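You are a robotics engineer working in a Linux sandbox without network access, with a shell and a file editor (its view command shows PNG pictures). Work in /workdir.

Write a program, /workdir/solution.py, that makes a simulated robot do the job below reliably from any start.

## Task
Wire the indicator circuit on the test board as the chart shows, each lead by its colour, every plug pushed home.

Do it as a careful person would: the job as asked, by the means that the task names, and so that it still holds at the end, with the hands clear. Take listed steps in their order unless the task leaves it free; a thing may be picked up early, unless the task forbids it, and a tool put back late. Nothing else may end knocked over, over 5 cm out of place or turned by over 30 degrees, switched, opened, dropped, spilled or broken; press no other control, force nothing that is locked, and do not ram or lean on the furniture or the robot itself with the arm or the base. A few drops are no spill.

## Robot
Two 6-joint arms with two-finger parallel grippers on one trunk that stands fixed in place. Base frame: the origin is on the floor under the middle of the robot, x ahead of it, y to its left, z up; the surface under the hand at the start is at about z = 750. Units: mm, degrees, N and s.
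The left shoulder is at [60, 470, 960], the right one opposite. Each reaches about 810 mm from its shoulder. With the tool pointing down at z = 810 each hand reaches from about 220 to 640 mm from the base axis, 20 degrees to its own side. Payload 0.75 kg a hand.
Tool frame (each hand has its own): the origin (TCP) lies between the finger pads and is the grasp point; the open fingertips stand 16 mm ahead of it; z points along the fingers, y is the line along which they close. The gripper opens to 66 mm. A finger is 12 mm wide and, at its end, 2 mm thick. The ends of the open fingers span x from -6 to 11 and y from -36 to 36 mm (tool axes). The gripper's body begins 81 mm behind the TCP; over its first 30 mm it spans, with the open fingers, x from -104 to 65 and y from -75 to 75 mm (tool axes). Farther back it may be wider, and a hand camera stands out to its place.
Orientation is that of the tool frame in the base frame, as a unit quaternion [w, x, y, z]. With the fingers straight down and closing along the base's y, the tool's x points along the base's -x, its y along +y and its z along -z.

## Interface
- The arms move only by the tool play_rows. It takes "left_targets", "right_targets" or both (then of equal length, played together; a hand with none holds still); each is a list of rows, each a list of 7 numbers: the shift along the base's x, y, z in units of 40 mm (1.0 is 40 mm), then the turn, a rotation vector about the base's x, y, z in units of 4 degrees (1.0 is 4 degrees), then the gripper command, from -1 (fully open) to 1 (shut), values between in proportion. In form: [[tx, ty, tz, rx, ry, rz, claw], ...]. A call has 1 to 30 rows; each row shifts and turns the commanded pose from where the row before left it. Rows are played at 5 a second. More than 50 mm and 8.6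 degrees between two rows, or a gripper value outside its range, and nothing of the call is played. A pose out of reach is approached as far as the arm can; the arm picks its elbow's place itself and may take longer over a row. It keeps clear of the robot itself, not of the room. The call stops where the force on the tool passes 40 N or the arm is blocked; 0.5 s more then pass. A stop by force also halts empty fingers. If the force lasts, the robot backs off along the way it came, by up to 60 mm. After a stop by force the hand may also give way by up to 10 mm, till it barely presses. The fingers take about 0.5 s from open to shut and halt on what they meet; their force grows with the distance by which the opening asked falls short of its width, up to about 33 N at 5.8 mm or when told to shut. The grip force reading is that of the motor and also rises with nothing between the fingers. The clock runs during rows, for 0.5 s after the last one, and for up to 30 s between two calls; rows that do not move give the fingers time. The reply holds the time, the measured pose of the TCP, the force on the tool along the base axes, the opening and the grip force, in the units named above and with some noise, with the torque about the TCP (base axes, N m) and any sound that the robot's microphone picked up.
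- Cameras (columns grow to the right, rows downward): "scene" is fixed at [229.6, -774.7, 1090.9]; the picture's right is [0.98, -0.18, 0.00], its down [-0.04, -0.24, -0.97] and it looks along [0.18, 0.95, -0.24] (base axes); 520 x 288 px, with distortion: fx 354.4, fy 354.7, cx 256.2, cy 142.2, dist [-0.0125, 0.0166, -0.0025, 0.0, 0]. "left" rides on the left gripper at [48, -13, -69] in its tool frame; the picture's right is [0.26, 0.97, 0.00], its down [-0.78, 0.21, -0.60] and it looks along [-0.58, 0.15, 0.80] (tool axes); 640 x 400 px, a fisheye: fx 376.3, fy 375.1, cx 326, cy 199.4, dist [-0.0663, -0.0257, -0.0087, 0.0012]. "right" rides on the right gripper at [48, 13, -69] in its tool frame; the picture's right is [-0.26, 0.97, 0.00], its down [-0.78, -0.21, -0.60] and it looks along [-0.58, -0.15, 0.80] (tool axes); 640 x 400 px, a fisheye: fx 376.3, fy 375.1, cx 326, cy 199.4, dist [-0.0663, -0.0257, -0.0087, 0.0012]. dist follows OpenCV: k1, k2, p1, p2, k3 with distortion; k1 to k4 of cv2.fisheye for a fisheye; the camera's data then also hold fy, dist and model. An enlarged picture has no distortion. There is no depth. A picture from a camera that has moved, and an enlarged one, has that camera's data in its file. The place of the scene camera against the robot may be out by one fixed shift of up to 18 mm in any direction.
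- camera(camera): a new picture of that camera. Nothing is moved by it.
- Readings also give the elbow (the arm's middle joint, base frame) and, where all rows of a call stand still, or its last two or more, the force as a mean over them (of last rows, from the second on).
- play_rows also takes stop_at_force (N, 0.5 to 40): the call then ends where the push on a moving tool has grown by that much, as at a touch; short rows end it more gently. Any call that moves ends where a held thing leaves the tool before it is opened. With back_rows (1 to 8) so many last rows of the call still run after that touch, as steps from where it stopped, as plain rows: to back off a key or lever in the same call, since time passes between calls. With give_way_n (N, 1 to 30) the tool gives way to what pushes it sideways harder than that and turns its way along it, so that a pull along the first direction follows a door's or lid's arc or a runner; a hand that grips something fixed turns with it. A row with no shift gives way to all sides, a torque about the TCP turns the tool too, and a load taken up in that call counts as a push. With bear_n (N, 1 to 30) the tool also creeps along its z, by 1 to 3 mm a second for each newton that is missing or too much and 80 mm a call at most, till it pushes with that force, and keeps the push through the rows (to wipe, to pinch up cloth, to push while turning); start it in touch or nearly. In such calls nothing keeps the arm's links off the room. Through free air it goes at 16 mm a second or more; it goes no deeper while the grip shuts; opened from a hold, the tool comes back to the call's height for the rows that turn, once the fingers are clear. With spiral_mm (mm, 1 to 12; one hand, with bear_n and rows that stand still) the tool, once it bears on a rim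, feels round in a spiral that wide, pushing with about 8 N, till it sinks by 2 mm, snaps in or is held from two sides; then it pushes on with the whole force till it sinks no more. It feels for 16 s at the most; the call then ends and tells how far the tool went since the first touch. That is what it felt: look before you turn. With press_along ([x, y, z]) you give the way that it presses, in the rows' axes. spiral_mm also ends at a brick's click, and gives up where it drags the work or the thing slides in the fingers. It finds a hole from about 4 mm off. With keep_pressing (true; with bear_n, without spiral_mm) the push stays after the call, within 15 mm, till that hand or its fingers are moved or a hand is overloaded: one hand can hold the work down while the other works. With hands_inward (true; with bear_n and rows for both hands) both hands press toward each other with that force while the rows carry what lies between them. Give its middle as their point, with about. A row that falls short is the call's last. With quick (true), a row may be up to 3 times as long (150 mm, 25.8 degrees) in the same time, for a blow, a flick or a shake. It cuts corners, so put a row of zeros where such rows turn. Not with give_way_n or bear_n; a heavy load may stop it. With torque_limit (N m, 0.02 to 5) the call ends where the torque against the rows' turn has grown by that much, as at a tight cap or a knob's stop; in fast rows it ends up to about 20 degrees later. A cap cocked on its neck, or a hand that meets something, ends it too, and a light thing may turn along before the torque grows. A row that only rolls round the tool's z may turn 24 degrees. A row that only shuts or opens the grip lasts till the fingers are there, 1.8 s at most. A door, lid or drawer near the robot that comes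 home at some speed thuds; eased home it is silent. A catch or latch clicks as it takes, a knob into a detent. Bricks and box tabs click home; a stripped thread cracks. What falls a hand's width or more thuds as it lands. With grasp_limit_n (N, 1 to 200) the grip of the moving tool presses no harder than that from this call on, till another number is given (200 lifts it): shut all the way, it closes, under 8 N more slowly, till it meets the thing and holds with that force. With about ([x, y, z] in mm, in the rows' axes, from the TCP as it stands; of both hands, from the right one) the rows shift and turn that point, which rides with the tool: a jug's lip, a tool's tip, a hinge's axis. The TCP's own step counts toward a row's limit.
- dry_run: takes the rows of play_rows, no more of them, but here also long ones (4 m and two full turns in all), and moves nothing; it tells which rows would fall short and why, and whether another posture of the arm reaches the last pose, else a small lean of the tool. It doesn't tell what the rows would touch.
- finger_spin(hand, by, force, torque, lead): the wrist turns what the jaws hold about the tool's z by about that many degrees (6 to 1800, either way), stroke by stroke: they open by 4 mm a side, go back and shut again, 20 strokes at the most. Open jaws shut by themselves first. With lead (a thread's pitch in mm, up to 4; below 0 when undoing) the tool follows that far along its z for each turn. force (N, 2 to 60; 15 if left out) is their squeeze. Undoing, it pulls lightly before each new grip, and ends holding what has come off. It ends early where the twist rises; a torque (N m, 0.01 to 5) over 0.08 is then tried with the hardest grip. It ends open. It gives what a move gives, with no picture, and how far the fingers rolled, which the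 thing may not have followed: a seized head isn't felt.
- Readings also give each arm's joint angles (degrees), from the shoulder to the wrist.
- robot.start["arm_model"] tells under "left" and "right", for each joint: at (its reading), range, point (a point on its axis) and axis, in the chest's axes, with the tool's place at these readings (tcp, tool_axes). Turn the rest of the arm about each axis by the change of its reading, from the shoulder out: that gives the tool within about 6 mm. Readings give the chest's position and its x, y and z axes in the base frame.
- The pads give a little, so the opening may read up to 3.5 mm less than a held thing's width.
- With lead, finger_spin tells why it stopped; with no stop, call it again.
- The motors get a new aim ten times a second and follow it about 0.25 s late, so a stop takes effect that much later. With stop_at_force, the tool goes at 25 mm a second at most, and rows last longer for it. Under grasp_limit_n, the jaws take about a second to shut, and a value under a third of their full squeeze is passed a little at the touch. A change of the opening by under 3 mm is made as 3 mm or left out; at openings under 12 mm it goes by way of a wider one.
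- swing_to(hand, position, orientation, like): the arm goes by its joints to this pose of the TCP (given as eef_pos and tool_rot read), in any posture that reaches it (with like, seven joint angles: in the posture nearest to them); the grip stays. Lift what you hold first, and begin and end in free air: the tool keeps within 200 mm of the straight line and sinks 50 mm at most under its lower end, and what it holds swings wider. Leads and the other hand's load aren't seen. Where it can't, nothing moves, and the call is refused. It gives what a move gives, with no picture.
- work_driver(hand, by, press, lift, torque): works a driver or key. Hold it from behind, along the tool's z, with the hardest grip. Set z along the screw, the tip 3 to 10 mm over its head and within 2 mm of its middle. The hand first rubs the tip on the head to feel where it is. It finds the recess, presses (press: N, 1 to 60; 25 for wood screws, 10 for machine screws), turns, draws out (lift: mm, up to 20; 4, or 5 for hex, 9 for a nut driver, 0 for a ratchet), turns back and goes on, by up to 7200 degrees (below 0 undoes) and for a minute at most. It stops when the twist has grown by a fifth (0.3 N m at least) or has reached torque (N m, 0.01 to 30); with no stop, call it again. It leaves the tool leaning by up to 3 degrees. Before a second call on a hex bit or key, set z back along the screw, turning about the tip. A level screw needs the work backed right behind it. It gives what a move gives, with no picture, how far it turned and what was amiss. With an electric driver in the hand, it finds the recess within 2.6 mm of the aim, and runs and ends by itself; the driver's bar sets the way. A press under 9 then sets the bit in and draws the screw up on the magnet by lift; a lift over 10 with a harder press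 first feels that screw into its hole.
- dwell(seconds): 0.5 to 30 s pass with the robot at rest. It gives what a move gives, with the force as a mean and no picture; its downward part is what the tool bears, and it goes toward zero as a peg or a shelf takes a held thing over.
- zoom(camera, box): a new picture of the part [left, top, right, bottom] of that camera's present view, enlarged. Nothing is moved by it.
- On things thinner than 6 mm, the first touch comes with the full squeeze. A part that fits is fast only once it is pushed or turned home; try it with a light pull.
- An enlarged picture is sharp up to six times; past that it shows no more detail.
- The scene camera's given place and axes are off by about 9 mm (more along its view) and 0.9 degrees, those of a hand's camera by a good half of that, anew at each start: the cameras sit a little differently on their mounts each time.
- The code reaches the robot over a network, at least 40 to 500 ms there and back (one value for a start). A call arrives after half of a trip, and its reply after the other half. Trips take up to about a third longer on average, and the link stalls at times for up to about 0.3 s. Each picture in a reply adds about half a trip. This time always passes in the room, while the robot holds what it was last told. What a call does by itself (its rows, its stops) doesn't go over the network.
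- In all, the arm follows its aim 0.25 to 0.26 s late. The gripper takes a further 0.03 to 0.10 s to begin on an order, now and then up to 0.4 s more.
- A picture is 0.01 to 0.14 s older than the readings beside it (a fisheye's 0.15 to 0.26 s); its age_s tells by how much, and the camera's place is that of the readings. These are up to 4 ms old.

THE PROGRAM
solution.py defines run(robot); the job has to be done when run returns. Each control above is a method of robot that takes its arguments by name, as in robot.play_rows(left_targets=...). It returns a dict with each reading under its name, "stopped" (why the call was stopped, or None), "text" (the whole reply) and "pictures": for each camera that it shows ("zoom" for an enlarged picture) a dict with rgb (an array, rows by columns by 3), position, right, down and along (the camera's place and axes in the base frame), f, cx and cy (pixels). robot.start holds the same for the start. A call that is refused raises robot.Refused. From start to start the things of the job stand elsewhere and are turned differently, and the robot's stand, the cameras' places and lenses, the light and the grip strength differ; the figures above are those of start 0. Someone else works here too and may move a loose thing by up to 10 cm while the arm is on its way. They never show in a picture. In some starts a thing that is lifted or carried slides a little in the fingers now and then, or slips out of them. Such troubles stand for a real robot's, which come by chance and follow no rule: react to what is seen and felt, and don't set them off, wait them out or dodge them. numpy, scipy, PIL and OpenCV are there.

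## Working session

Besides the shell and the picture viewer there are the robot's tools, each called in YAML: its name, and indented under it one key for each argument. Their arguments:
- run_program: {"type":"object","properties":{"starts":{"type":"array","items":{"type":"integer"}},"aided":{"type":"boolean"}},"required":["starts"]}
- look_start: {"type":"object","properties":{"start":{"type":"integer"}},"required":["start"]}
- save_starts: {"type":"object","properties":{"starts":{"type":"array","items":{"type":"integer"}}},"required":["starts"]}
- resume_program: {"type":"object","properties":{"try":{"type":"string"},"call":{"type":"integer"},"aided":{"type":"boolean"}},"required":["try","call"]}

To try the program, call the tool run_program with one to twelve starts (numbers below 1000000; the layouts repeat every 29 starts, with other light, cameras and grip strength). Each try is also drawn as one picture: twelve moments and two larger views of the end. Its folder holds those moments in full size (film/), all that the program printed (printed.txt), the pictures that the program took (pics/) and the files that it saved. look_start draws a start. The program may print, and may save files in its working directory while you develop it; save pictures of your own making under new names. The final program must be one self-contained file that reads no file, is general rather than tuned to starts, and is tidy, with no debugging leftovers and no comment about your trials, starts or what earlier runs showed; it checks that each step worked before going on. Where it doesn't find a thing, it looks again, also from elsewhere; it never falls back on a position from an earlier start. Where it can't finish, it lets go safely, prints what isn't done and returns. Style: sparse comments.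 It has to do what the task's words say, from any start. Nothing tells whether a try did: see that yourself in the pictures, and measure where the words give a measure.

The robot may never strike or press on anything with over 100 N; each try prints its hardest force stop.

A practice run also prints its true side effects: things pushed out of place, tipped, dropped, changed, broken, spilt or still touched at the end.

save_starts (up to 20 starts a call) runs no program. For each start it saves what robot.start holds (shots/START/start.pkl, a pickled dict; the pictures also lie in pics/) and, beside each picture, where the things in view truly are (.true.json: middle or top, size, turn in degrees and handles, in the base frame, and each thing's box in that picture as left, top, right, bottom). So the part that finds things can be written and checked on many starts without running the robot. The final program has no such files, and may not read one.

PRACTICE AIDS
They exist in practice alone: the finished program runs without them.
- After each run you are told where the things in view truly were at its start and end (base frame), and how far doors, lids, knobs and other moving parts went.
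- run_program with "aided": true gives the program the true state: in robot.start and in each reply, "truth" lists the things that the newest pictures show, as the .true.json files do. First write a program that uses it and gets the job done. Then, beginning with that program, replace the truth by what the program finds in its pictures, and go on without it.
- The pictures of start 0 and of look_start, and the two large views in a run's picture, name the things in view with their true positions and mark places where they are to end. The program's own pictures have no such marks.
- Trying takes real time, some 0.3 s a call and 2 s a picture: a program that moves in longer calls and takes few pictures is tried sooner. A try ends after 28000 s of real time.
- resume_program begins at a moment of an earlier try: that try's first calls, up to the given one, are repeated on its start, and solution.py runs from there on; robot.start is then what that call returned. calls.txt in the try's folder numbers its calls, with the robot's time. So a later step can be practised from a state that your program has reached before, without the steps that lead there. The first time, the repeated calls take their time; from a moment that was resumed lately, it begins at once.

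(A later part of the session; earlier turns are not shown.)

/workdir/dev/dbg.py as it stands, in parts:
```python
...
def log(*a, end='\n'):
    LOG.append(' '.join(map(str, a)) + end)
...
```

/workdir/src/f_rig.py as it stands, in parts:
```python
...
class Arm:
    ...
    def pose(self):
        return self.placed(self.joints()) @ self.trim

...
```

run_program:
  starts: [1,3,5,8,15,17,19,22,23,24,26,27]
  aided: true

```text
start 1: the program ran to its end; ended at 740 s after 449 calls; force stops 0; side effects: none; picture: runs/036_start1/film.png
truly, at the start (base frame, mm): red lead middle [390.0, 57.0, 753.0]; red plug middle [377.0, 237.0, 756.0], turned 11.0 degrees; red plug middle [373.0, -121.0, 756.0], turned -8.0 degrees; yellow lead middle [343.0, 132.0, 753.0]; yellow plug middle [368.0, 311.0, 756.0], turned -5.0 degrees; yellow plug middle [290.0, -39.0, 756.0], turned -22.0 degrees; blue lead middle [441.0, -25.0, 753.0]; blue plug middle [416.0, 153.0, 756.0], turned 11.0 degrees; blue plug middle [436.0, -205.0, 756.0], turned -6.0 degrees; green lead middle [331.0, -25.0, 754.0]; green plug middle [301.0, 154.0, 756.0], turned 5.0 degrees; green plug middle [289.0, -204.0, 756.0], turned -3.0 degrees
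truly, at the end (base frame, mm): red lead middle [536.0, 109.0, 885.0]; red plug middle [523.0, 212.0, 804.0], turned 31.0 degrees; red plug middle [523.0, -12.0, 804.0], turned -6.0 degrees; yellow lead middle [507.0, -109.0, 892.0]; yellow plug middle [523.0, -60.0, 804.0], turned -3.0 degrees; yellow plug middle [523.0, -124.0, 804.0], turned -27.0 degrees; blue lead middle [534.0, -38.0, 866.0]; blue plug middle [523.0, 100.0, 804.0], turned -8.0 degrees; blue plug middle [523.0, -172.0, 804.0], turned -55.0 degrees; green lead middle [533.0, 148.0, 884.0]; green plug middle [523.0, 164.0, 804.0], turned -19.0 degrees; green plug middle [523.0, 52.0, 804.0], turned 17.0 degrees
seated 8 troubles 0 relays 0 lifts 0 rakes 0 regrips 0 calls 449

start 3: the program ran to its end; ended at 2042 s after 1105 calls; force stops 3, the hardest at 40 N; side effects: none; picture: runs/036_start3/film.png
truly, at the start (base frame, mm): red lead middle [416.0, 104.0, 754.0]; red plug middle [408.0, 281.0, 756.0], turned 1.0 degrees; red plug middle [392.0, -71.0, 757.0], turned 23.0 degrees; yellow lead middle [307.0, 114.0, 753.0]; yellow plug middle [298.0, 294.0, 756.0], turned 5.0 degrees; yellow plug middle [286.0, -64.0, 756.0], turned -10.0 degrees; blue lead middle [421.0, 69.0, 753.0]; blue plug middle [377.0, 241.0, 756.0], turned 11.0 degrees; blue plug middle [434.0, -108.0, 756.0], turned 5.0 degrees; green lead middle [394.0, -31.0, 753.0]; green plug middle [359.0, 141.0, 756.0], turned 14.0 degrees; green plug middle [373.0, -205.0, 756.0], turned -7.0 degrees
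truly, at the end (base frame, mm): red lead middle [512.0, 89.0, 869.0]; red plug middle [523.0, -12.0, 804.0], turned 73.0 degrees; red plug middle [523.0, 212.0, 804.0], turned -108.0 degrees; yellow lead middle [558.0, -105.0, 883.0]; yellow plug middle [523.0, -60.0, 804.0], turned -16.0 degrees; yellow plug middle [523.0, -124.0, 804.0], turned 42.0 degrees; blue lead middle [494.0, 53.0, 814.0]; blue plug middle [523.0, 100.0, 804.0], turned -18.0 degrees; blue plug middle [390.0, -3.0, 756.0], turned -14.0 degrees; green lead middle [475.0, 64.0, 833.0]; green plug middle [523.0, 52.0, 805.0], turned 28.0 degrees; green plug middle [523.0, 164.0, 805.0], turned 134.0 degrees
truly, parts that move: rear wheel turns from 0 (shut) to 360 (open) degrees: 0 at the start, 0 to 0 on the way, 0 at the end
Stopped early: cap.
Not done: blue in socket 8 (counted from the left)
seated 7 troubles 13 relays 2 lifts 4 rakes 0 regrips 13 calls 1106

start 5: the program ran to its end; ended at 1455 s after 844 calls; force stops 0; side effects: none; picture: runs/036_start5/film.png
truly, at the start (base frame, mm): red lead middle [454.0, 7.0, 754.0]; red plug middle [453.0, 190.0, 756.0], turned 2.0 degrees; red plug middle [456.0, -168.0, 756.0], turned 0.0 degrees; yellow lead middle [344.0, -8.0, 753.0]; yellow plug middle [374.0, 168.0, 756.0], turned -6.0 degrees; yellow plug middle [287.0, -178.0, 756.0], turned -20.0 degrees; blue lead middle [433.0, -79.0, 753.0]; blue plug middle [469.0, 95.0, 756.0], turned -4.0 degrees; blue plug middle [402.0, -256.0, 756.0], turned -17.0 degrees; green lead middle [342.0, -18.0, 754.0]; green plug middle [299.0, 160.0, 756.0], turned -177.0 degrees; green plug middle [357.0, -197.0, 756.0], turned -177.0 degrees
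truly, at the end (base frame, mm): red lead middle [486.0, 41.0, 832.0]; red plug middle [523.0, 162.0, 804.0], turned -73.0 degrees; red plug middle [523.0, -62.0, 804.0], turned -41.0 degrees; yellow lead middle [538.0, -168.0, 889.0]; yellow plug middle [523.0, -110.0, 804.0], turned 9.0 degrees; yellow plug middle [523.0, -174.0, 804.0], turned -15.0 degrees; blue lead middle [518.0, -78.0, 858.0]; blue plug middle [523.0, 50.0, 804.0], turned 159.0 degrees; blue plug middle [523.0, -222.0, 804.0], turned 162.0 degrees; green lead middle [482.0, 33.0, 806.0]; green plug middle [523.0, 114.0, 804.0], turned 155.0 degrees; green plug middle [523.0, 2.0, 804.0], turned 6.0 degrees
seated 8 troubles 7 relays 3 lifts 1 rakes 0 regrips 2 calls 844

start 8: the program ran to its end; ended at 1248 s after 741 calls; force stops 0; side effects: none; picture: runs/036_start8/film.png
truly, at the start (base frame, mm): red lead middle [457.0, 19.0, 755.0]; red plug middle [472.0, 199.0, 756.0], turned 179.0 degrees; red plug middle [473.0, -159.0, 756.0], turned -176.0 degrees; yellow lead middle [317.0, 96.0, 753.0]; yellow plug middle [334.0, 275.0, 756.0], turned -3.0 degrees; yellow plug middle [271.0, -77.0, 756.0], turned -18.0 degrees; blue lead middle [421.0, -21.0, 753.0]; blue plug middle [387.0, 156.0, 756.0], turned 178.0 degrees; blue plug middle [440.0, -199.0, 756.0], turned -169.0 degrees; green lead middle [407.0, -48.0, 753.0]; green plug middle [457.0, 125.0, 756.0], turned -11.0 degrees; green plug middle [329.0, -210.0, 756.0], turned -27.0 degrees
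truly, at the end (base frame, mm): red lead middle [535.0, 61.0, 873.0]; red plug middle [523.0, 162.0, 804.0], turned 37.0 degrees; red plug middle [523.0, -62.0, 804.0], turned -3.0 degrees; yellow lead middle [498.0, -156.0, 889.0]; yellow plug middle [523.0, -110.0, 804.0], turned -26.0 degrees; yellow plug middle [523.0, -174.0, 804.0], turned -37.0 degrees; blue lead middle [532.0, -86.0, 870.0]; blue plug middle [523.0, 50.0, 804.0], turned -13.0 degrees; blue plug middle [523.0, -222.0, 804.0], turned -15.0 degrees; green lead middle [520.0, 40.0, 896.0]; green plug middle [523.0, 114.0, 804.0], turned -14.0 degrees; green plug middle [523.0, 2.0, 804.0], turned -55.0 degrees
truly, parts that move: rear wheel turns from 0 (shut) to 360 (open) degrees: 0 at the start, 0 to 0 on the way, 0 at the end
seated 8 troubles 2 relays 0 lifts 0 rakes 3 regrips 2 calls 741

start 15: the program ran to its end; ended at 1396 s after 670 calls; force stops 0; side effects: none; picture: runs/036_start15/film.png
truly, at the start (base frame, mm): red lead middle [442.0, -53.0, 753.0]; red plug middle [474.0, 124.0, 756.0], turned -10.0 degrees; red plug middle [385.0, -223.0, 756.0], turned -21.0 degrees; yellow lead middle [283.0, -1.0, 753.0]; yellow plug middle [273.0, 178.0, 756.0], turned 6.0 degrees; yellow plug middle [264.0, -180.0, 756.0], turned -9.0 degrees; blue lead middle [421.0, 1.0, 754.0]; blue plug middle [413.0, 180.0, 756.0], turned 15.0 degrees; blue plug middle [466.0, -174.0, 756.0], turned 5.0 degrees; green lead middle [347.0, -45.0, 753.0]; green plug middle [340.0, 135.0, 756.0], turned 7.0 degrees; green plug middle [325.0, -223.0, 756.0], turned -10.0 degrees
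truly, at the end (base frame, mm): red lead middle [537.0, 40.0, 878.0]; red plug middle [523.0, 162.0, 804.0], turned 179.0 degrees; red plug middle [523.0, -62.0, 804.0], turned 65.0 degrees; yellow lead middle [515.0, -165.0, 892.0]; yellow plug middle [523.0, -110.0, 804.0], turned 9.0 degrees; yellow plug middle [523.0, -174.0, 804.0], turned -34.0 degrees; blue lead middle [537.0, -84.0, 862.0]; blue plug middle [523.0, 50.0, 804.0], turned -14.0 degrees; blue plug middle [523.0, -222.0, 804.0], turned -138.0 degrees; green lead middle [529.0, 60.0, 899.0]; green plug middle [523.0, 114.0, 804.0], turned -141.0 degrees; green plug middle [523.0, 2.0, 804.0], turned 6.0 degrees
truly, parts that move: rear wheel turns from 0 (shut) to 360 (open) degrees: 0 at the start, 0 to 0 on the way, 0 at the end
seated 8 troubles 2 relays 0 lifts 0 rakes 2 regrips 3 calls 670

start 17: the program ran to its end; ended at 1788 s after 948 calls; force stops 5, the hardest at 58 N; side effects: none; picture: runs/036_start17/film.png
truly, at the start (base frame, mm): red lead middle [420.0, 51.0, 753.0]; red plug middle [389.0, 237.0, 756.0], turned 0.0 degrees; red plug middle [386.0, -121.0, 756.0], turned -8.0 degrees; yellow lead middle [281.0, -43.0, 753.0]; yellow plug middle [268.0, 136.0, 756.0], turned 7.0 degrees; yellow plug middle [265.0, -221.0, 756.0], turned -9.0 degrees; blue lead middle [399.0, -55.0, 753.0]; blue plug middle [378.0, 124.0, 756.0], turned 10.0 degrees; blue plug middle [391.0, -234.0, 756.0], turned -7.0 degrees; green lead middle [462.0, -39.0, 753.0]; green plug middle [427.0, 135.0, 756.0], turned 33.0 degrees; green plug middle [470.0, -220.0, 756.0], turned 2.0 degrees
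truly, at the end (base frame, mm): red lead middle [547.0, -25.0, 869.0]; red plug middle [523.0, 112.0, 804.0], turned -4.0 degrees; red plug middle [523.0, -112.0, 804.0], turned -64.0 degrees; yellow lead middle [534.0, -183.0, 893.0]; yellow plug middle [523.0, -160.0, 804.0], turned 4.0 degrees; yellow plug middle [523.0, -224.0, 804.0], turned -18.0 degrees; blue lead middle [529.0, -136.0, 859.0]; blue plug middle [523.0, -272.0, 804.0], turned -179.0 degrees; blue plug middle [523.0, 0.0, 804.0], turned -107.0 degrees; green lead middle [561.0, 18.0, 857.0]; green plug middle [523.0, -48.0, 804.0], turned 177.0 degrees; green plug middle [523.0, 64.0, 804.0], turned -144.0 degrees
truly, parts that move: rear wheel turns from 0 (shut) to 360 (open) degrees: 0 at the start, -3.5 to 0 on the way, -3.4 at the end
seated 8 troubles 12 relays 1 lifts 3 rakes 1 regrips 4 calls 948

start 19: the program ran to its end; ended at 1711 s after 913 calls; force stops 1, the hardest at 50 N; side effects: none; picture: runs/036_start19/film.png
truly, at the start (base frame, mm): red lead middle [367.0, 6.0, 754.0]; red plug middle [355.0, 186.0, 756.0], turned -3.0 degrees; red plug middle [356.0, -172.0, 756.0], turned -5.0 degrees; yellow lead middle [364.0, 50.0, 753.0]; yellow plug middle [409.0, 222.0, 756.0], turned -13.0 degrees; yellow plug middle [290.0, -112.0, 756.0], turned -18.0 degrees; blue lead middle [448.0, 92.0, 753.0]; blue plug middle [473.0, 268.0, 756.0], turned 1.0 degrees; blue plug middle [445.0, -89.0, 756.0], turned 7.0 degrees; green lead middle [434.0, -86.0, 753.0]; green plug middle [466.0, 90.0, 756.0], turned -4.0 degrees; green plug middle [374.0, -256.0, 756.0], turned -22.0 degrees
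truly, at the end (base frame, mm): red lead middle [513.0, 59.0, 880.0]; red plug middle [523.0, -62.0, 804.0], turned 41.0 degrees; red plug middle [523.0, 162.0, 804.0], turned 69.0 degrees; yellow lead middle [527.0, -174.0, 887.0]; yellow plug middle [523.0, -110.0, 804.0], turned 3.0 degrees; yellow plug middle [523.0, -174.0, 804.0], turned -41.0 degrees; blue lead middle [531.0, -84.0, 862.0]; blue plug middle [523.0, 50.0, 804.0], turned -16.0 degrees; blue plug middle [523.0, -222.0, 804.0], turned 163.0 degrees; green lead middle [523.0, 7.0, 840.0]; green plug middle [523.0, 2.0, 804.0], turned 15.0 degrees; green plug middle [523.0, 114.0, 804.0], turned -14.0 degrees
truly, parts that move: rear wheel turns from 0 (shut) to 360 (open) degrees: 0 at the start, -4.6 to 0 on the way, -4.2 at the end
seated 8 troubles 11 relays 2 lifts 1 rakes 1 regrips 0 calls 913

start 22: the program ran to its end; ended at 1106 s after 573 calls; force stops 0; side effects: none; picture: runs/036_start22/film.png
truly, at the start (base frame, mm): red lead middle [452.0, -29.0, 754.0]; red plug middle [512.0, 137.0, 756.0], turned -15.0 degrees; red plug middle [403.0, -204.0, 756.0], turned -27.0 degrees; yellow lead middle [337.0, -91.0, 753.0]; yellow plug middle [364.0, 87.0, 756.0], turned -6.0 degrees; yellow plug middle [281.0, -261.0, 756.0], turned -22.0 degrees; blue lead middle [460.0, -43.0, 753.0]; blue plug middle [470.0, 137.0, 756.0], turned 1.0 degrees; blue plug middle [467.0, -221.0, 756.0], turned -7.0 degrees; green lead middle [390.0, -19.0, 753.0]; green plug middle [407.0, 160.0, 756.0], turned -1.0 degrees; green plug middle [345.0, -193.0, 756.0], turned -17.0 degrees
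truly, at the end (base frame, mm): red lead middle [515.0, -69.0, 879.0]; red plug middle [523.0, 62.0, 804.0], turned -7.0 degrees; red plug middle [523.0, -162.0, 804.0], turned -57.0 degrees; yellow lead middle [533.0, -269.0, 891.0]; yellow plug middle [523.0, -210.0, 804.0], turned 4.0 degrees; yellow plug middle [523.0, -274.0, 804.0], turned -15.0 degrees; blue lead middle [517.0, -183.0, 851.0]; blue plug middle [523.0, -50.0, 804.0], turned 6.0 degrees; blue plug middle [523.0, -322.0, 804.0], turned -89.0 degrees; green lead middle [513.0, -68.0, 879.0]; green plug middle [523.0, 14.0, 804.0], turned -17.0 degrees; green plug middle [523.0, -98.0, 804.0], turned -72.0 degrees; rear wheel middle [646.0, 529.0, 1072.0], turned to 0.0 degrees (shut 0.0, open 360.0)
truly, parts that move: rear wheel turns from 0 (shut) to 360 (open) degrees: 0 at the start, 0 to 0 on the way, 0 at the end
seated 8 troubles 2 relays 0 lifts 1 rakes 1 regrips 1 calls 573

start 23: the program ran to its end; ended at 1357 s after 628 calls; force stops 1, the hardest at 40 N; side effects: none; picture: runs/036_start23/film.png
truly, at the start (base frame, mm): red lead middle [418.0, 53.0, 753.0]; red plug middle [407.0, 232.0, 756.0], turned 8.0 degrees; red plug middle [399.0, -125.0, 756.0], turned -9.0 degrees; yellow lead middle [291.0, 92.0, 753.0]; yellow plug middle [263.0, 270.0, 756.0], turned 11.0 degrees; yellow plug middle [290.0, -87.0, 756.0], turned -4.0 degrees; blue lead middle [449.0, -63.0, 753.0]; blue plug middle [472.0, 117.0, 756.0], turned 1.0 degrees; blue plug middle [430.0, -238.0, 756.0], turned -22.0 degrees; green lead middle [338.0, -30.0, 753.0]; green plug middle [346.0, 149.0, 756.0], turned 2.0 degrees; green plug middle [301.0, -206.0, 756.0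], turned -14.0 degrees
truly, at the end (base frame, mm): red lead middle [523.0, 40.0, 882.0]; red plug middle [523.0, 162.0, 804.0], turned 70.0 degrees; red plug middle [523.0, -62.0, 804.0], turned -8.0 degrees; yellow lead middle [509.0, -114.0, 890.0]; yellow plug middle [523.0, -110.0, 804.0], turned 92.0 degrees; yellow plug middle [523.0, -174.0, 804.0], turned 7.0 degrees; blue lead middle [533.0, -88.0, 861.0]; blue plug middle [523.0, 50.0, 804.0], turned 1.0 degrees; blue plug middle [523.0, -222.0, 804.0], turned -65.0 degrees; green lead middle [524.0, 83.0, 883.0]; green plug middle [523.0, 114.0, 804.0], turned 2.0 degrees; green plug middle [523.0, 2.0, 804.0], turned 15.0 degrees
truly, parts that move: rear wheel turns from 0 (shut) to 360 (open) degrees: 0 at the start, 0 to 0 on the way, 0 at the end
seated 8 troubles 3 relays 1 lifts 0 rakes 2 regrips 1 calls 628

start 24: the program ran to its end; ended at 1360 s after 651 calls; force stops 0; side effects: none; picture: runs/036_start24/film.png
truly, at the start (base frame, mm): red lead middle [377.0, -163.0, 753.0]; red plug middle [361.0, 16.0, 756.0], turned 11.0 degrees; red plug middle [363.0, -342.0, 756.0], turned -7.0 degrees; yellow lead middle [294.0, -131.0, 753.0]; yellow plug middle [285.0, 49.0, 756.0], turned 6.0 degrees; yellow plug middle [274.0, -309.0, 756.0], turned -10.0 degrees; blue lead middle [463.0, -115.0, 753.0]; blue plug middle [454.0, 63.0, 756.0], turned 9.0 degrees; blue plug middle [475.0, -295.0, 756.0], turned -3.0 degrees; green lead middle [340.0, -92.0, 754.0]; green plug middle [366.0, 87.0, 756.0], turned -7.0 degrees; green plug middle [316.0, -267.0, 756.0], turned -14.0 degrees
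truly, at the end (base frame, mm): red lead middle [520.0, -47.0, 885.0]; red plug middle [523.0, 62.0, 804.0], turned 58.0 degrees; red plug middle [523.0, -162.0, 804.0], turned 16.0 degrees; yellow lead middle [532.0, -270.0, 890.0]; yellow plug middle [523.0, -210.0, 804.0], turned 5.0 degrees; yellow plug middle [523.0, -274.0, 804.0], turned -17.0 degrees; blue lead middle [532.0, -185.0, 864.0]; blue plug middle [523.0, -50.0, 804.0], turned -5.0 degrees; blue plug middle [523.0, -322.0, 804.0], turned -17.0 degrees; green lead middle [533.0, -47.0, 901.0]; green plug middle [523.0, 14.0, 804.0], turned 149.0 degrees; green plug middle [523.0, -98.0, 804.0], turned 15.0 degrees; rear wheel middle [646.0, 529.0, 1072.0], turned to 0.0 degrees (shut 0.0, open 360.0)
truly, parts that move: rear wheel turns from 0 (shut) to 360 (open) degrees: 0 at the start, 0 to 0 on the way, 0 at the end
seated 8 troubles 3 relays 0 lifts 1 rakes 2 regrips 2 calls 651

start 26: the program ran to its end; ended at 1773 s after 1107 calls; force stops 2, the hardest at 40 N; side effects: none; picture: runs/036_start26/film.png
truly, at the start (base frame, mm): red lead middle [381.0, -42.0, 753.0]; red plug middle [360.0, 137.0, 756.0], turned 22.0 degrees; red plug middle [375.0, -222.0, 756.0], turned 4.0 degrees; yellow lead middle [293.0, -31.0, 753.0]; yellow plug middle [268.0, 147.0, 756.0], turned 11.0 degrees; yellow plug middle [290.0, -210.0, 756.0], turned -5.0 degrees; blue lead middle [420.0, -122.0, 755.0]; blue plug middle [405.0, 65.0, 756.0], turned -4.0 degrees; blue plug middle [369.0, -292.0, 756.0], turned 177.0 degrees; green lead middle [421.0, -96.0, 753.0]; green plug middle [344.0, 68.0, 757.0], turned -124.0 degrees; green plug middle [466.0, -271.0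, 756.0], turned -96.0 degrees
truly, at the end (base frame, mm): red lead middle [513.0, -23.0, 821.0]; red plug middle [523.0, -112.0, 804.0], turned -37.0 degrees; red plug middle [523.0, 112.0, 804.0], turned -2.0 degrees; yellow lead middle [568.0, -176.0, 835.0]; yellow plug middle [523.0, -160.0, 804.0], turned 2.0 degrees; yellow plug middle [523.0, -224.0, 804.0], turned 159.0 degrees; blue lead middle [528.0, -138.0, 879.0]; blue plug middle [523.0, 0.0, 804.0], turned 56.0 degrees; blue plug middle [523.0, -272.0, 804.0], turned 8.0 degrees; green lead middle [455.0, 1.0, 782.0]; green plug middle [372.0, 144.0, 756.0], turned 30.0 degrees; green plug middle [509.0, -82.0, 798.0], turned 121.0 degrees
truly, parts that move: rear wheel turns from 0 (shut) to 360 (open) degrees: 0 at the start, 0 to 0 on the way, 0 at the end
Stopped early: cap.
Not done: green in socket 2, green in socket 4 (counted from the left)
seated 6 troubles 11 relays 1 lifts 3 rakes 2 regrips 6 calls 1108

start 27: the program ran to its end; ended at 1426 s after 746 calls; force stops 0; side effects: none; picture: runs/036_start27/film.png
truly, at the start (base frame, mm): red lead middle [465.0, 68.0, 753.0]; red plug middle [476.0, 251.0, 756.0], turned 2.0 degrees; red plug middle [454.0, -106.0, 756.0], turned -6.0 degrees; yellow lead middle [318.0, 60.0, 754.0]; yellow plug middle [262.0, 232.0, 756.0], turned -177.0 degrees; yellow plug middle [364.0, -114.0, 756.0], turned -162.0 degrees; blue lead middle [399.0, 147.0, 753.0]; blue plug middle [342.0, 318.0, 756.0], turned 21.0 degrees; blue plug middle [427.0, -30.0, 756.0], turned 4.0 degrees; green lead middle [324.0, 66.0, 753.0]; green plug middle [318.0, 244.0, 756.0], turned 14.0 degrees; green plug middle [310.0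, -113.0, 756.0], turned -3.0 degrees
truly, at the end (base frame, mm): red lead middle [532.0, 139.0, 879.0]; red plug middle [523.0, 262.0, 804.0], turned 66.0 degrees; red plug middle [523.0, 38.0, 804.0], turned -16.0 degrees; yellow lead middle [501.0, 9.0, 843.0]; yellow plug middle [523.0, -74.0, 804.0], turned 54.0 degrees; yellow plug middle [523.0, -10.0, 804.0], turned -4.0 degrees; blue lead middle [531.0, 16.0, 868.0]; blue plug middle [523.0, 150.0, 804.0], turned -6.0 degrees; blue plug middle [523.0, -122.0, 804.0], turned -16.0 degrees; green lead middle [521.0, 180.0, 894.0]; green plug middle [523.0, 214.0, 804.0], turned 17.0 degrees; green plug middle [523.0, 102.0, 804.0], turned -11.0 degrees
seated 8 troubles 9 relays 0 lifts 0 rakes 2 regrips 3 calls 746
```

```bash
cd /workdir && cp -r src src_v4 && cat > dev/lg.sh <<'E'
#!/bin/bash
r=$(printf %03d $1); shift
for s in "$@"; do echo "--- $s"; grep -E '^(==|!!|plugs)' /workdir/runs/${r}_start$s/log.txt | sed -E 's/ \(the readings.*one//; s/; the commanded pose.*one//; s/\.0([],])/\1/g; s/the force on the tool passed its limit/force/' | cut -c1-150; done
E
chmod +x dev/lg.sh; dev/lg.sh 36 3 26
```

```text
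--- 3
== yellow [291. 293. 750.] 91 5 left 1.3 28
plugs yellow [([321, -102, 749], 171, 0.99)] ['b<g', 'b<r', 'g<r', 'r<b']
== yellow [ 321. -102.  749.] 171 6 right 0.1 81
== regrip yellow [319. -83. 756.] 171 104
== regrip yellow [ 338. -123.  756.] 156 121
!! yellow stopped in row 1 (right hand): force at 40 N 140
plugs yellow [([335, -121, 748], 162, 1.0)] ['b<g', 'b<r', 'g<r', 'g<y', 'r<b']
== yellow [ 335. -121.  748.] 162 6 right 0.1 148
== regrip yellow [ 378. -144.  756.] 132 166
== regrip yellow [338. -23. 756.] 147 190
== regrip yellow [ 417. -164.  756.] 132 209
== blue [ 429. -108.  756.] -81 2 left 0.2 250
== lift out blue left [421. 337. 756.] [420. -13. 756.] 4.2 271
plugs blue [([409, 352, 758], 71, 1.0), ([417, -13, 757], -82, 1.0)] ['g<b', 'g<r', 'g<y', 'r<b', 'r<g']
== blue [409. 352. 758.] 71 2 left 6.7 293
plugs blue [([413, -53, 756], -102, 1.0)] ['g<b', 'g<r', 'g<y', 'r<b', 'r<g']
== blue [413. -53. 756.] -102 7 right 3.6 346
== regrip blue [420. -23. 756.] -27 372
== regrip blue [380.  -3. 756.] -27 399
== regrip blue [421.  17. 756.] -12 421
!! blue a blue plug is not properly in the fingers 447
plugs blue [([451, -1, 758], -55, 0.64)] ['g<b', 'g<r', 'g<y', 'r<b', 'r<g']
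== blue [451.  -1. 758.] -55 7 right 7.5 470
== regrip blue [360.  37. 756.] -10 507
== regrip blue [420.  57. 756.] 5 530
== regrip blue [420.  97. 756.] 20 553
!! blue a blue plug is no longer where it was 574
plugs blue [([444, 111, 755], -61, 0.66)] ['g<b', 'g<r', 'g<y', 'r<b', 'r<g']
== blue [444. 111. 755.] -61 7 left 9.0 597
!! blue a blue plug is no longer where it was 599
!! lost command [-0.4 -0.3 -0.   9.5  0.  -9.8] [ 35.  22. 114.  50.  18. 110.] 601
plugs blue [([444, 111, 755], -61, 0.83)] ['g<b', 'g<r', 'g<y', 'r<b', 'r<g']
== blue [444. 111. 755.] -61 7 left 14.0 605
!! blue a blue plug is no longer where it was 607
plugs red [([410, 274, 749], 106, 1.0), ([412, -64, 749], -110, 0.99)] ['g<b', 'g<r', 'g<y', 'r<b', 'r<g']
== red [410. 274. 749.] 106 0 left 0.2 615
== lift out red left [401. 277. 756.] [400. -73. 756.] 2.0 635
plugs red [([405, -77, 749], -91, 1.0), ([434, 198, 752], 102, 0.88)] ['b<r', 'g<b', 'g<r', 'g<y', 'r<b']
== red [405. -77. 749.] -91 0 left 0.2 656
== lift out red left [401. 277. 756.] [400. -73. 756.] 2.0 678
plugs red [([413, 250, 747], 101, 1.0), ([404, -71, 749], -97, 1.0)] ['b<r', 'g<b', 'g<r', 'g<y']
== red [404. -71. 749.] -97 4 left 0.9 699
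!! lost command [ 0.9 -1.   3.  -8.1  0.   9.4] [ 62.  44.  77. -65.  42.  96.] 723
plugs red [([440, 203, 748], 127, 1.0)] ['b<r', 'g<b', 'g<r', 'g<y']
== red [440. 203. 748.] 127 0 left 4.2 751
== regrip red [401. 177. 756.] 112 775
plugs green [([371, -200, 753], -103, 1.0), ([389, 135, 756], 109, 1.0)] ['b<r', 'g<b', 'g<r', 'g<y']
== green [ 371. -200.  753.] -103 3 right 0.1 838
== lift out green right [ 359. -203.  756.] [361. 147. 756.] 1.9 862
plugs green [([330, -122, 752], -114, 1.0), ([351, 151, 760], 58, 1.0)] ['b<r']
== green [ 330. -122.  752.] -114 3 right 0.8 886
!! green stopped in row 30 (right hand): force at 40 N 888
plugs green [([351, 151, 760], 59, 1.0), ([331, -123, 755], -114, 1.0)] ['b<r']
== green [351. 151. 760.] 59 1 left 0.9 896
!! lost command [ -0.6  -7.1  16.4   3.1 -10.9  -5.1] [ 59.  57.  19.  11.  85. 150.] 896
!! green a green plug is no longer where it was 910
plugs green [([322, -122, 756], -108, 1.0), ([356, 168, 756], -9, 0.98)] ['b<r']
== green [ 322. -122.  756.] -108 3 right 5.6 920
plugs green [([347, 196, 756], 95, 1.0)] ['b<r']
== green [347. 196. 756.] 95 1 left 0.2 972
== regrip green [361. 197. 756.] 95 991
plugs blue [([410, 112, 754], -107, 1.0)] ['b<g', 'b<r']
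== blue [410. 112. 754.] -107 7 left 9.0 1039
== put down blue left [300. -43. 756.] -148 4.0 1061
!! blue stopped in row 6 (left hand): the arm was blocked 1063
== put down blue left [300. -43. 756.] -148 2.7 1064
!! in recovery stopped in row 5 (left hand): the arm was blocked
plugs blue [([388, -5, 759], -103, 1.0)] ['b<g', 'b<r']
== blue [388.  -5. 759.] -103 7 right 4.1 1079
!! cap
--- 26
== blue [408.  66. 753.] 85 2 right 0.7 32
!! blue stopped in row 1 (right hand): force at 40 N 54
plugs blue [([372, -287, 753], -97, 1.0), ([406, 66, 756], 84, 1.0)] ['g<b', 'r<b', 'r<g']
== blue [ 372. -287.  753.] -97 7 right 1.6 63
plugs blue [([423, 10, 756], 105, 0.89)] ['g<b', 'r<b', 'r<g']
== blue [423.  10. 756.] 105 2 right 0.2 110
== regrip blue [427.   3. 756.] 105 134
== rake [ 469. -266.  756.] right 186
plugs green [([444, -266, 756], -79, 1.0), ([347, 68, 754], 110, 1.0)] ['g<b', 'r<b', 'r<g']
== green [ 444. -266.  756.] -79 3 right 0.8 204
plugs green [([342, 85, 758], 165, 1.0)] ['g<b', 'r<b', 'r<g']
== green [342.  85. 758.] 165 1 left 0.7 250
!! green stopped in row 1 (left hand): force at 40 N 270
plugs green [([342, 82, 757], 168, 1.0)] ['g<b', 'r<b', 'r<g']
== green [342.  82. 757.] 168 1 left 5.7 277
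!! green a green plug is not properly in the fingers 298
plugs green [([342, 82, 756], 169, 1.0)] ['g<b', 'r<b', 'r<g']
== green [342.  82. 756.] 169 1 left 10.7 305
!! green a green plug is not properly in the fingers 326
plugs green [([342, 82, 758], 169, 1.0)] ['g<b', 'r<b', 'r<g']
== unplug green 333
!! lost command [-0.2  1.5  1.1 -8.6 -0.   9.7] [ 58.  35.  97. -75.  34. 108.] 340
== lift out green right [ 408. -277.  756.] [407.  73. 756.] 1.5 362
plugs yellow [([294, -206, 746], -86, 1.0), ([271, 148, 747], 94, 1.0)] ['r<b', 'r<g']
== yellow [271. 148. 747.] 94 5 right 0.4 382
plugs yellow [([333, -231, 757], -179, 1.0)] ['g<y', 'r<b', 'r<g']
== yellow [ 333. -231.  757.] -179 6 right 0.2 457
!! yellow a yellow plug is not properly in the fingers 478
plugs yellow [([330, -232, 756], 179, 1.0)] ['g<y', 'r<b', 'r<g']
== yellow [ 330. -232.  756.] 179 6 right 5.2 484
== regrip yellow [ 328. -177.  756.] 179 504
== regrip yellow [ 328. -257.  756.] 179 527
plugs red [([382, -216, 749], -89, 1.0), ([365, 136, 752], 98, 1.0)] ['g<y', 'r<b', 'r<g']
== red [365. 136. 752.] 98 0 left 0.1 581
== lift out red left [366. 203. 756.] [ 368. -147.  756.] 2.3 601
plugs red [([326, 119, 747], 103, 0.98), ([463, -104, 753], 51, 0.96)] ['g<y']
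== red [ 463. -104.  753.] 51 4 right 2.0 636
!! lost command [ -0.7   0.1   1.7  10.7  -0.9 -11.7] [ 35.  26. 111.  54.  18. 109.] 639
== regrip red [427. -96. 756.] 66 655
plugs red [([352, 16, 753], 134, 0.86)] ['g<y']
== red [352.  16. 753.] 134 0 right 3.0 715
!! again 800
!! red a red plug is not properly in the fingers 808
== put down red right [306.  43. 756.] 146 3.4 811
plugs red [([335, 26, 759], -173, 0.94)] ['g<y']
== red [335.  26. 759.] -173 0 left 0.7 836
plugs green [([479, -272, 753], -94, 1.0), ([412, 71, 758], 63, 1.0)] ['g<y']
== rake [ 479. -272.  753.] right 892
plugs green [([469, -269, 756], -100, 1.0), ([410, 70, 755], 51, 1.0)] ['g<y']
== green [410.  70. 755.] 51 1 left 5.1 909
== lift out green left [387. 222. 756.] [ 388. -128.  756.] 2.1 935
plugs green [([377, 151, 755], 139, 1.0), ([396, -131, 757], -106, 0.98)] []
== green [ 396. -131.  757.] -106 3 right 3.5 960
== regrip green [ 368. -118.  756.] -91 986
== regrip green [ 408. -137.  756.] -76 1003
!! again 1078
!! cap
```

```bash
cd /workdir && dev/lg.sh 36 17 | head -70; dev/lg.sh 36 19 | grep -E -B1 '^!!'
```

```text
--- 17
== yellow [270. 133. 754.] 88 5 right 0.3 32
== regrip yellow [304. 119. 756.] 88 52
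plugs yellow [([276, -241, 756], -174, 0.88)] ['b<r', 'g<r', 'r<g']
== yellow [ 276. -241.  756.] -174 6 right 0.2 92
== rake [ 473. -221.  753.] right 138
plugs green [([430, 134, 753], 98, 1.0), ([454, -217, 752], -92, 1.0)] ['b<r', 'g<r', 'r<g']
== green [ 454. -217.  752.] -92 3 right 0.2 155
== lift out green right [ 347. -180.  756.] [345. 170. 756.] 2.3 174
plugs green [([326, -107, 752], -105, 1.0), ([356, 172, 754], 115, 0.94)] ['b<r', 'r<g']
== green [ 326. -107.  752.] -105 3 left 0.3 199
plugs green [([390, 153, 758], 177, 0.97)] ['b<r', 'r<g']
== green [390. 153. 758.] 177 1 left 3.1 249
== regrip green [326.  79. 756.] 177 273
plugs red [([389, -120, 749], -91, 1.0), ([392, 226, 750], 91, 1.0)] ['b<r', 'r<g']
== red [392. 226. 750.] 91 0 left 3.3 325
!! red stopped in row 20 (left hand): force at 47 N 326
plugs red [([389, -120, 750], -91, 1.0), ([392, 227, 752], 91, 1.0)] ['b<r', 'r<g']
== red [ 389. -120.  750.] -91 0 left 4.0 334
plugs red [([413, 244, 751], 128, 1.0)] ['b<r', 'r<g']
== red [413. 244. 751.] 128 4 left 4.9 382
!! red stopped in row 19 (left hand): force at 58 N 383
plugs red [([413, 244, 752], 128, 1.0)] ['b<r', 'r<g']
== red [413. 244. 752.] 128 4 left 9.9 388
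!! red stopped in row 21 (left hand): force at 50 N 389
plugs red [([412, 244, 752], 129, 0.96)] ['b<r', 'r<g']
== red [412. 244. 752.] 129 4 left 14.9 394
!! red stopped in row 21 (left hand): force at 48 N 395
plugs blue [([395, -233, 753], -87, 1.0), ([381, 121, 757], 92, 1.0)] ['b<r', 'r<g']
== blue [ 395. -233.  753.] -87 2 right 0.2 403
== lift out blue right [ 388. -241.  756.] [387. 109. 756.] 0.1 424
plugs blue [([364, -158, 754], -157, 1.0), ([384, 113, 757], 79, 1.0)] ['r<g']
== blue [384. 113. 757.] 79 2 left 1.9 449
!! lost command [  0.2  -9.3  17.3   0.2 -10.8   0.5] [  62.   62.   12.   -8.   92. -143.] 449
!! again 512
!! blue a blue plug sits awkwardly in the fingers 520
== put down blue left [427. 179. 756.] 79 2.6 523
plugs blue [([391, -157, 751], -95, 1.0), ([430, 165, 763], 155, 1.0)] ['r<b', 'r<g']
== blue [430. 165. 763.] 155 2 left 4.5 555
== regrip blue [347. 139. 756.] 155 577
!! blue a blue plug is not properly in the fingers 599
plugs blue [([390, -172, 752], -65, 1.0), ([344, 136, 757], 172, 1.0)] ['r<b', 'r<g']
== blue [ 390. -172.  752.] -65 7 right 1.9 619
!! lost command [-1.4  1.6  1.4 -9.8  3.9 10.1] [  33.   15.  136. -128.   30.  156.] 644
plugs blue [([399, -68, 756], -168, 0.96)] ['r<b', 'r<g']
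== blue [399. -68. 756.] -168 2 right 3.7 670
== regrip blue [ 348. -141.  756.] -153 690
!! blue stopped in row 5 (right hand): force at 40 N 705
plugs blue [([351, -140, 755], -131, 1.0)] ['r<b', 'r<g']
== blue [ 351. -140.  755.] -131 2 right 1.2 715
plugs red [([412, 242, 756], 132, 1.0)] ['r<b', 'r<g']
== unplug red 768
== lift out red left [387. 199. 756.] [ 388. -151.  756.] 2.4 795
!! lost command [-0.7  0.1  0.5  9.2 -0.6 -9.3] [ 55.  62.  48.  24.  35. 134.] 803
plugs red [([409, 155, 749], 93, 1.0), ([390, -155, 757], -70, 1.0)] []
== red [409. 155. 749.] 93 0 left 2.0 819
!! lost command [-0.5  0.   2.2 -9.8  0.8 10.2] [ 54.  26. 113. -86.  29. 117.] 846
plugs red [([390, -124, 752], -55, 1.0)] []
== red [ 390. -124.  752.] -55 4 right 0.2 868
== blue [466. 266. 758.] 86 2 left 7.5 34
!! blue stopped in row 21 (left hand): force at 50 N 35
--
== blue [466. 266. 759.] 85 2 left 12.4 43
!! lost command [ -3.4  -7.5  14.2  14.2 -10.1   0.8] [ 55.  61.  12.   3.  91. 140.] 94
--
== green [461.  89. 757.] 74 3 right 2.8 154
!! green a green plug has turned out of reach 158
--
== red [ 313. -107.  749.] -116 4 left 0.4 343
!! lost command [ 0.8  5.7 -9.5  1.5  3.3 -3.1] [ 63.  71.  32. -65.  60.  92.] 415
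!! lost command [  1.5   7.3 -10.   -1.    2.8   0.3] [ 64.  71.  35. -71.  60.  99.] 422
!! lost command [  1.3   9.3 -12.4   0.4   3.5  -1.2] [ 65.  71.  35. -73.  63. 103.] 429
!! again 433
!! red a red plug has slid in the fingers 444
--
== red [396.  93. 749.] 28 0 left 0.2 547
!! lost command [ 0.7  5.6  0.  -9.7  3.9 11.9] [  50.   23.  121. -109.   29.  139.] 574
--
== yellow [404. 177. 745.] 85 5 left 2.3 604
!! again 691
!! yellow a yellow plug is not properly in the fingers 700
```

```bash
cd /workdir && ls && wc -l src/*
```

```text
dev
pics
runs
shots
solution.py
src
src_v0
src_v1
src_v2
src_v3
src_v4
start0
view
  142 src/a_geom.py
   99 src/b_fit.py
  153 src/c_board.py
  239 src/d_plug.py
   45 src/e_kin.py
  297 src/f_rig.py
  240 src/g_sight.py
  419 src/h_hand.py
  343 src/i_job.py
 1977 total
```

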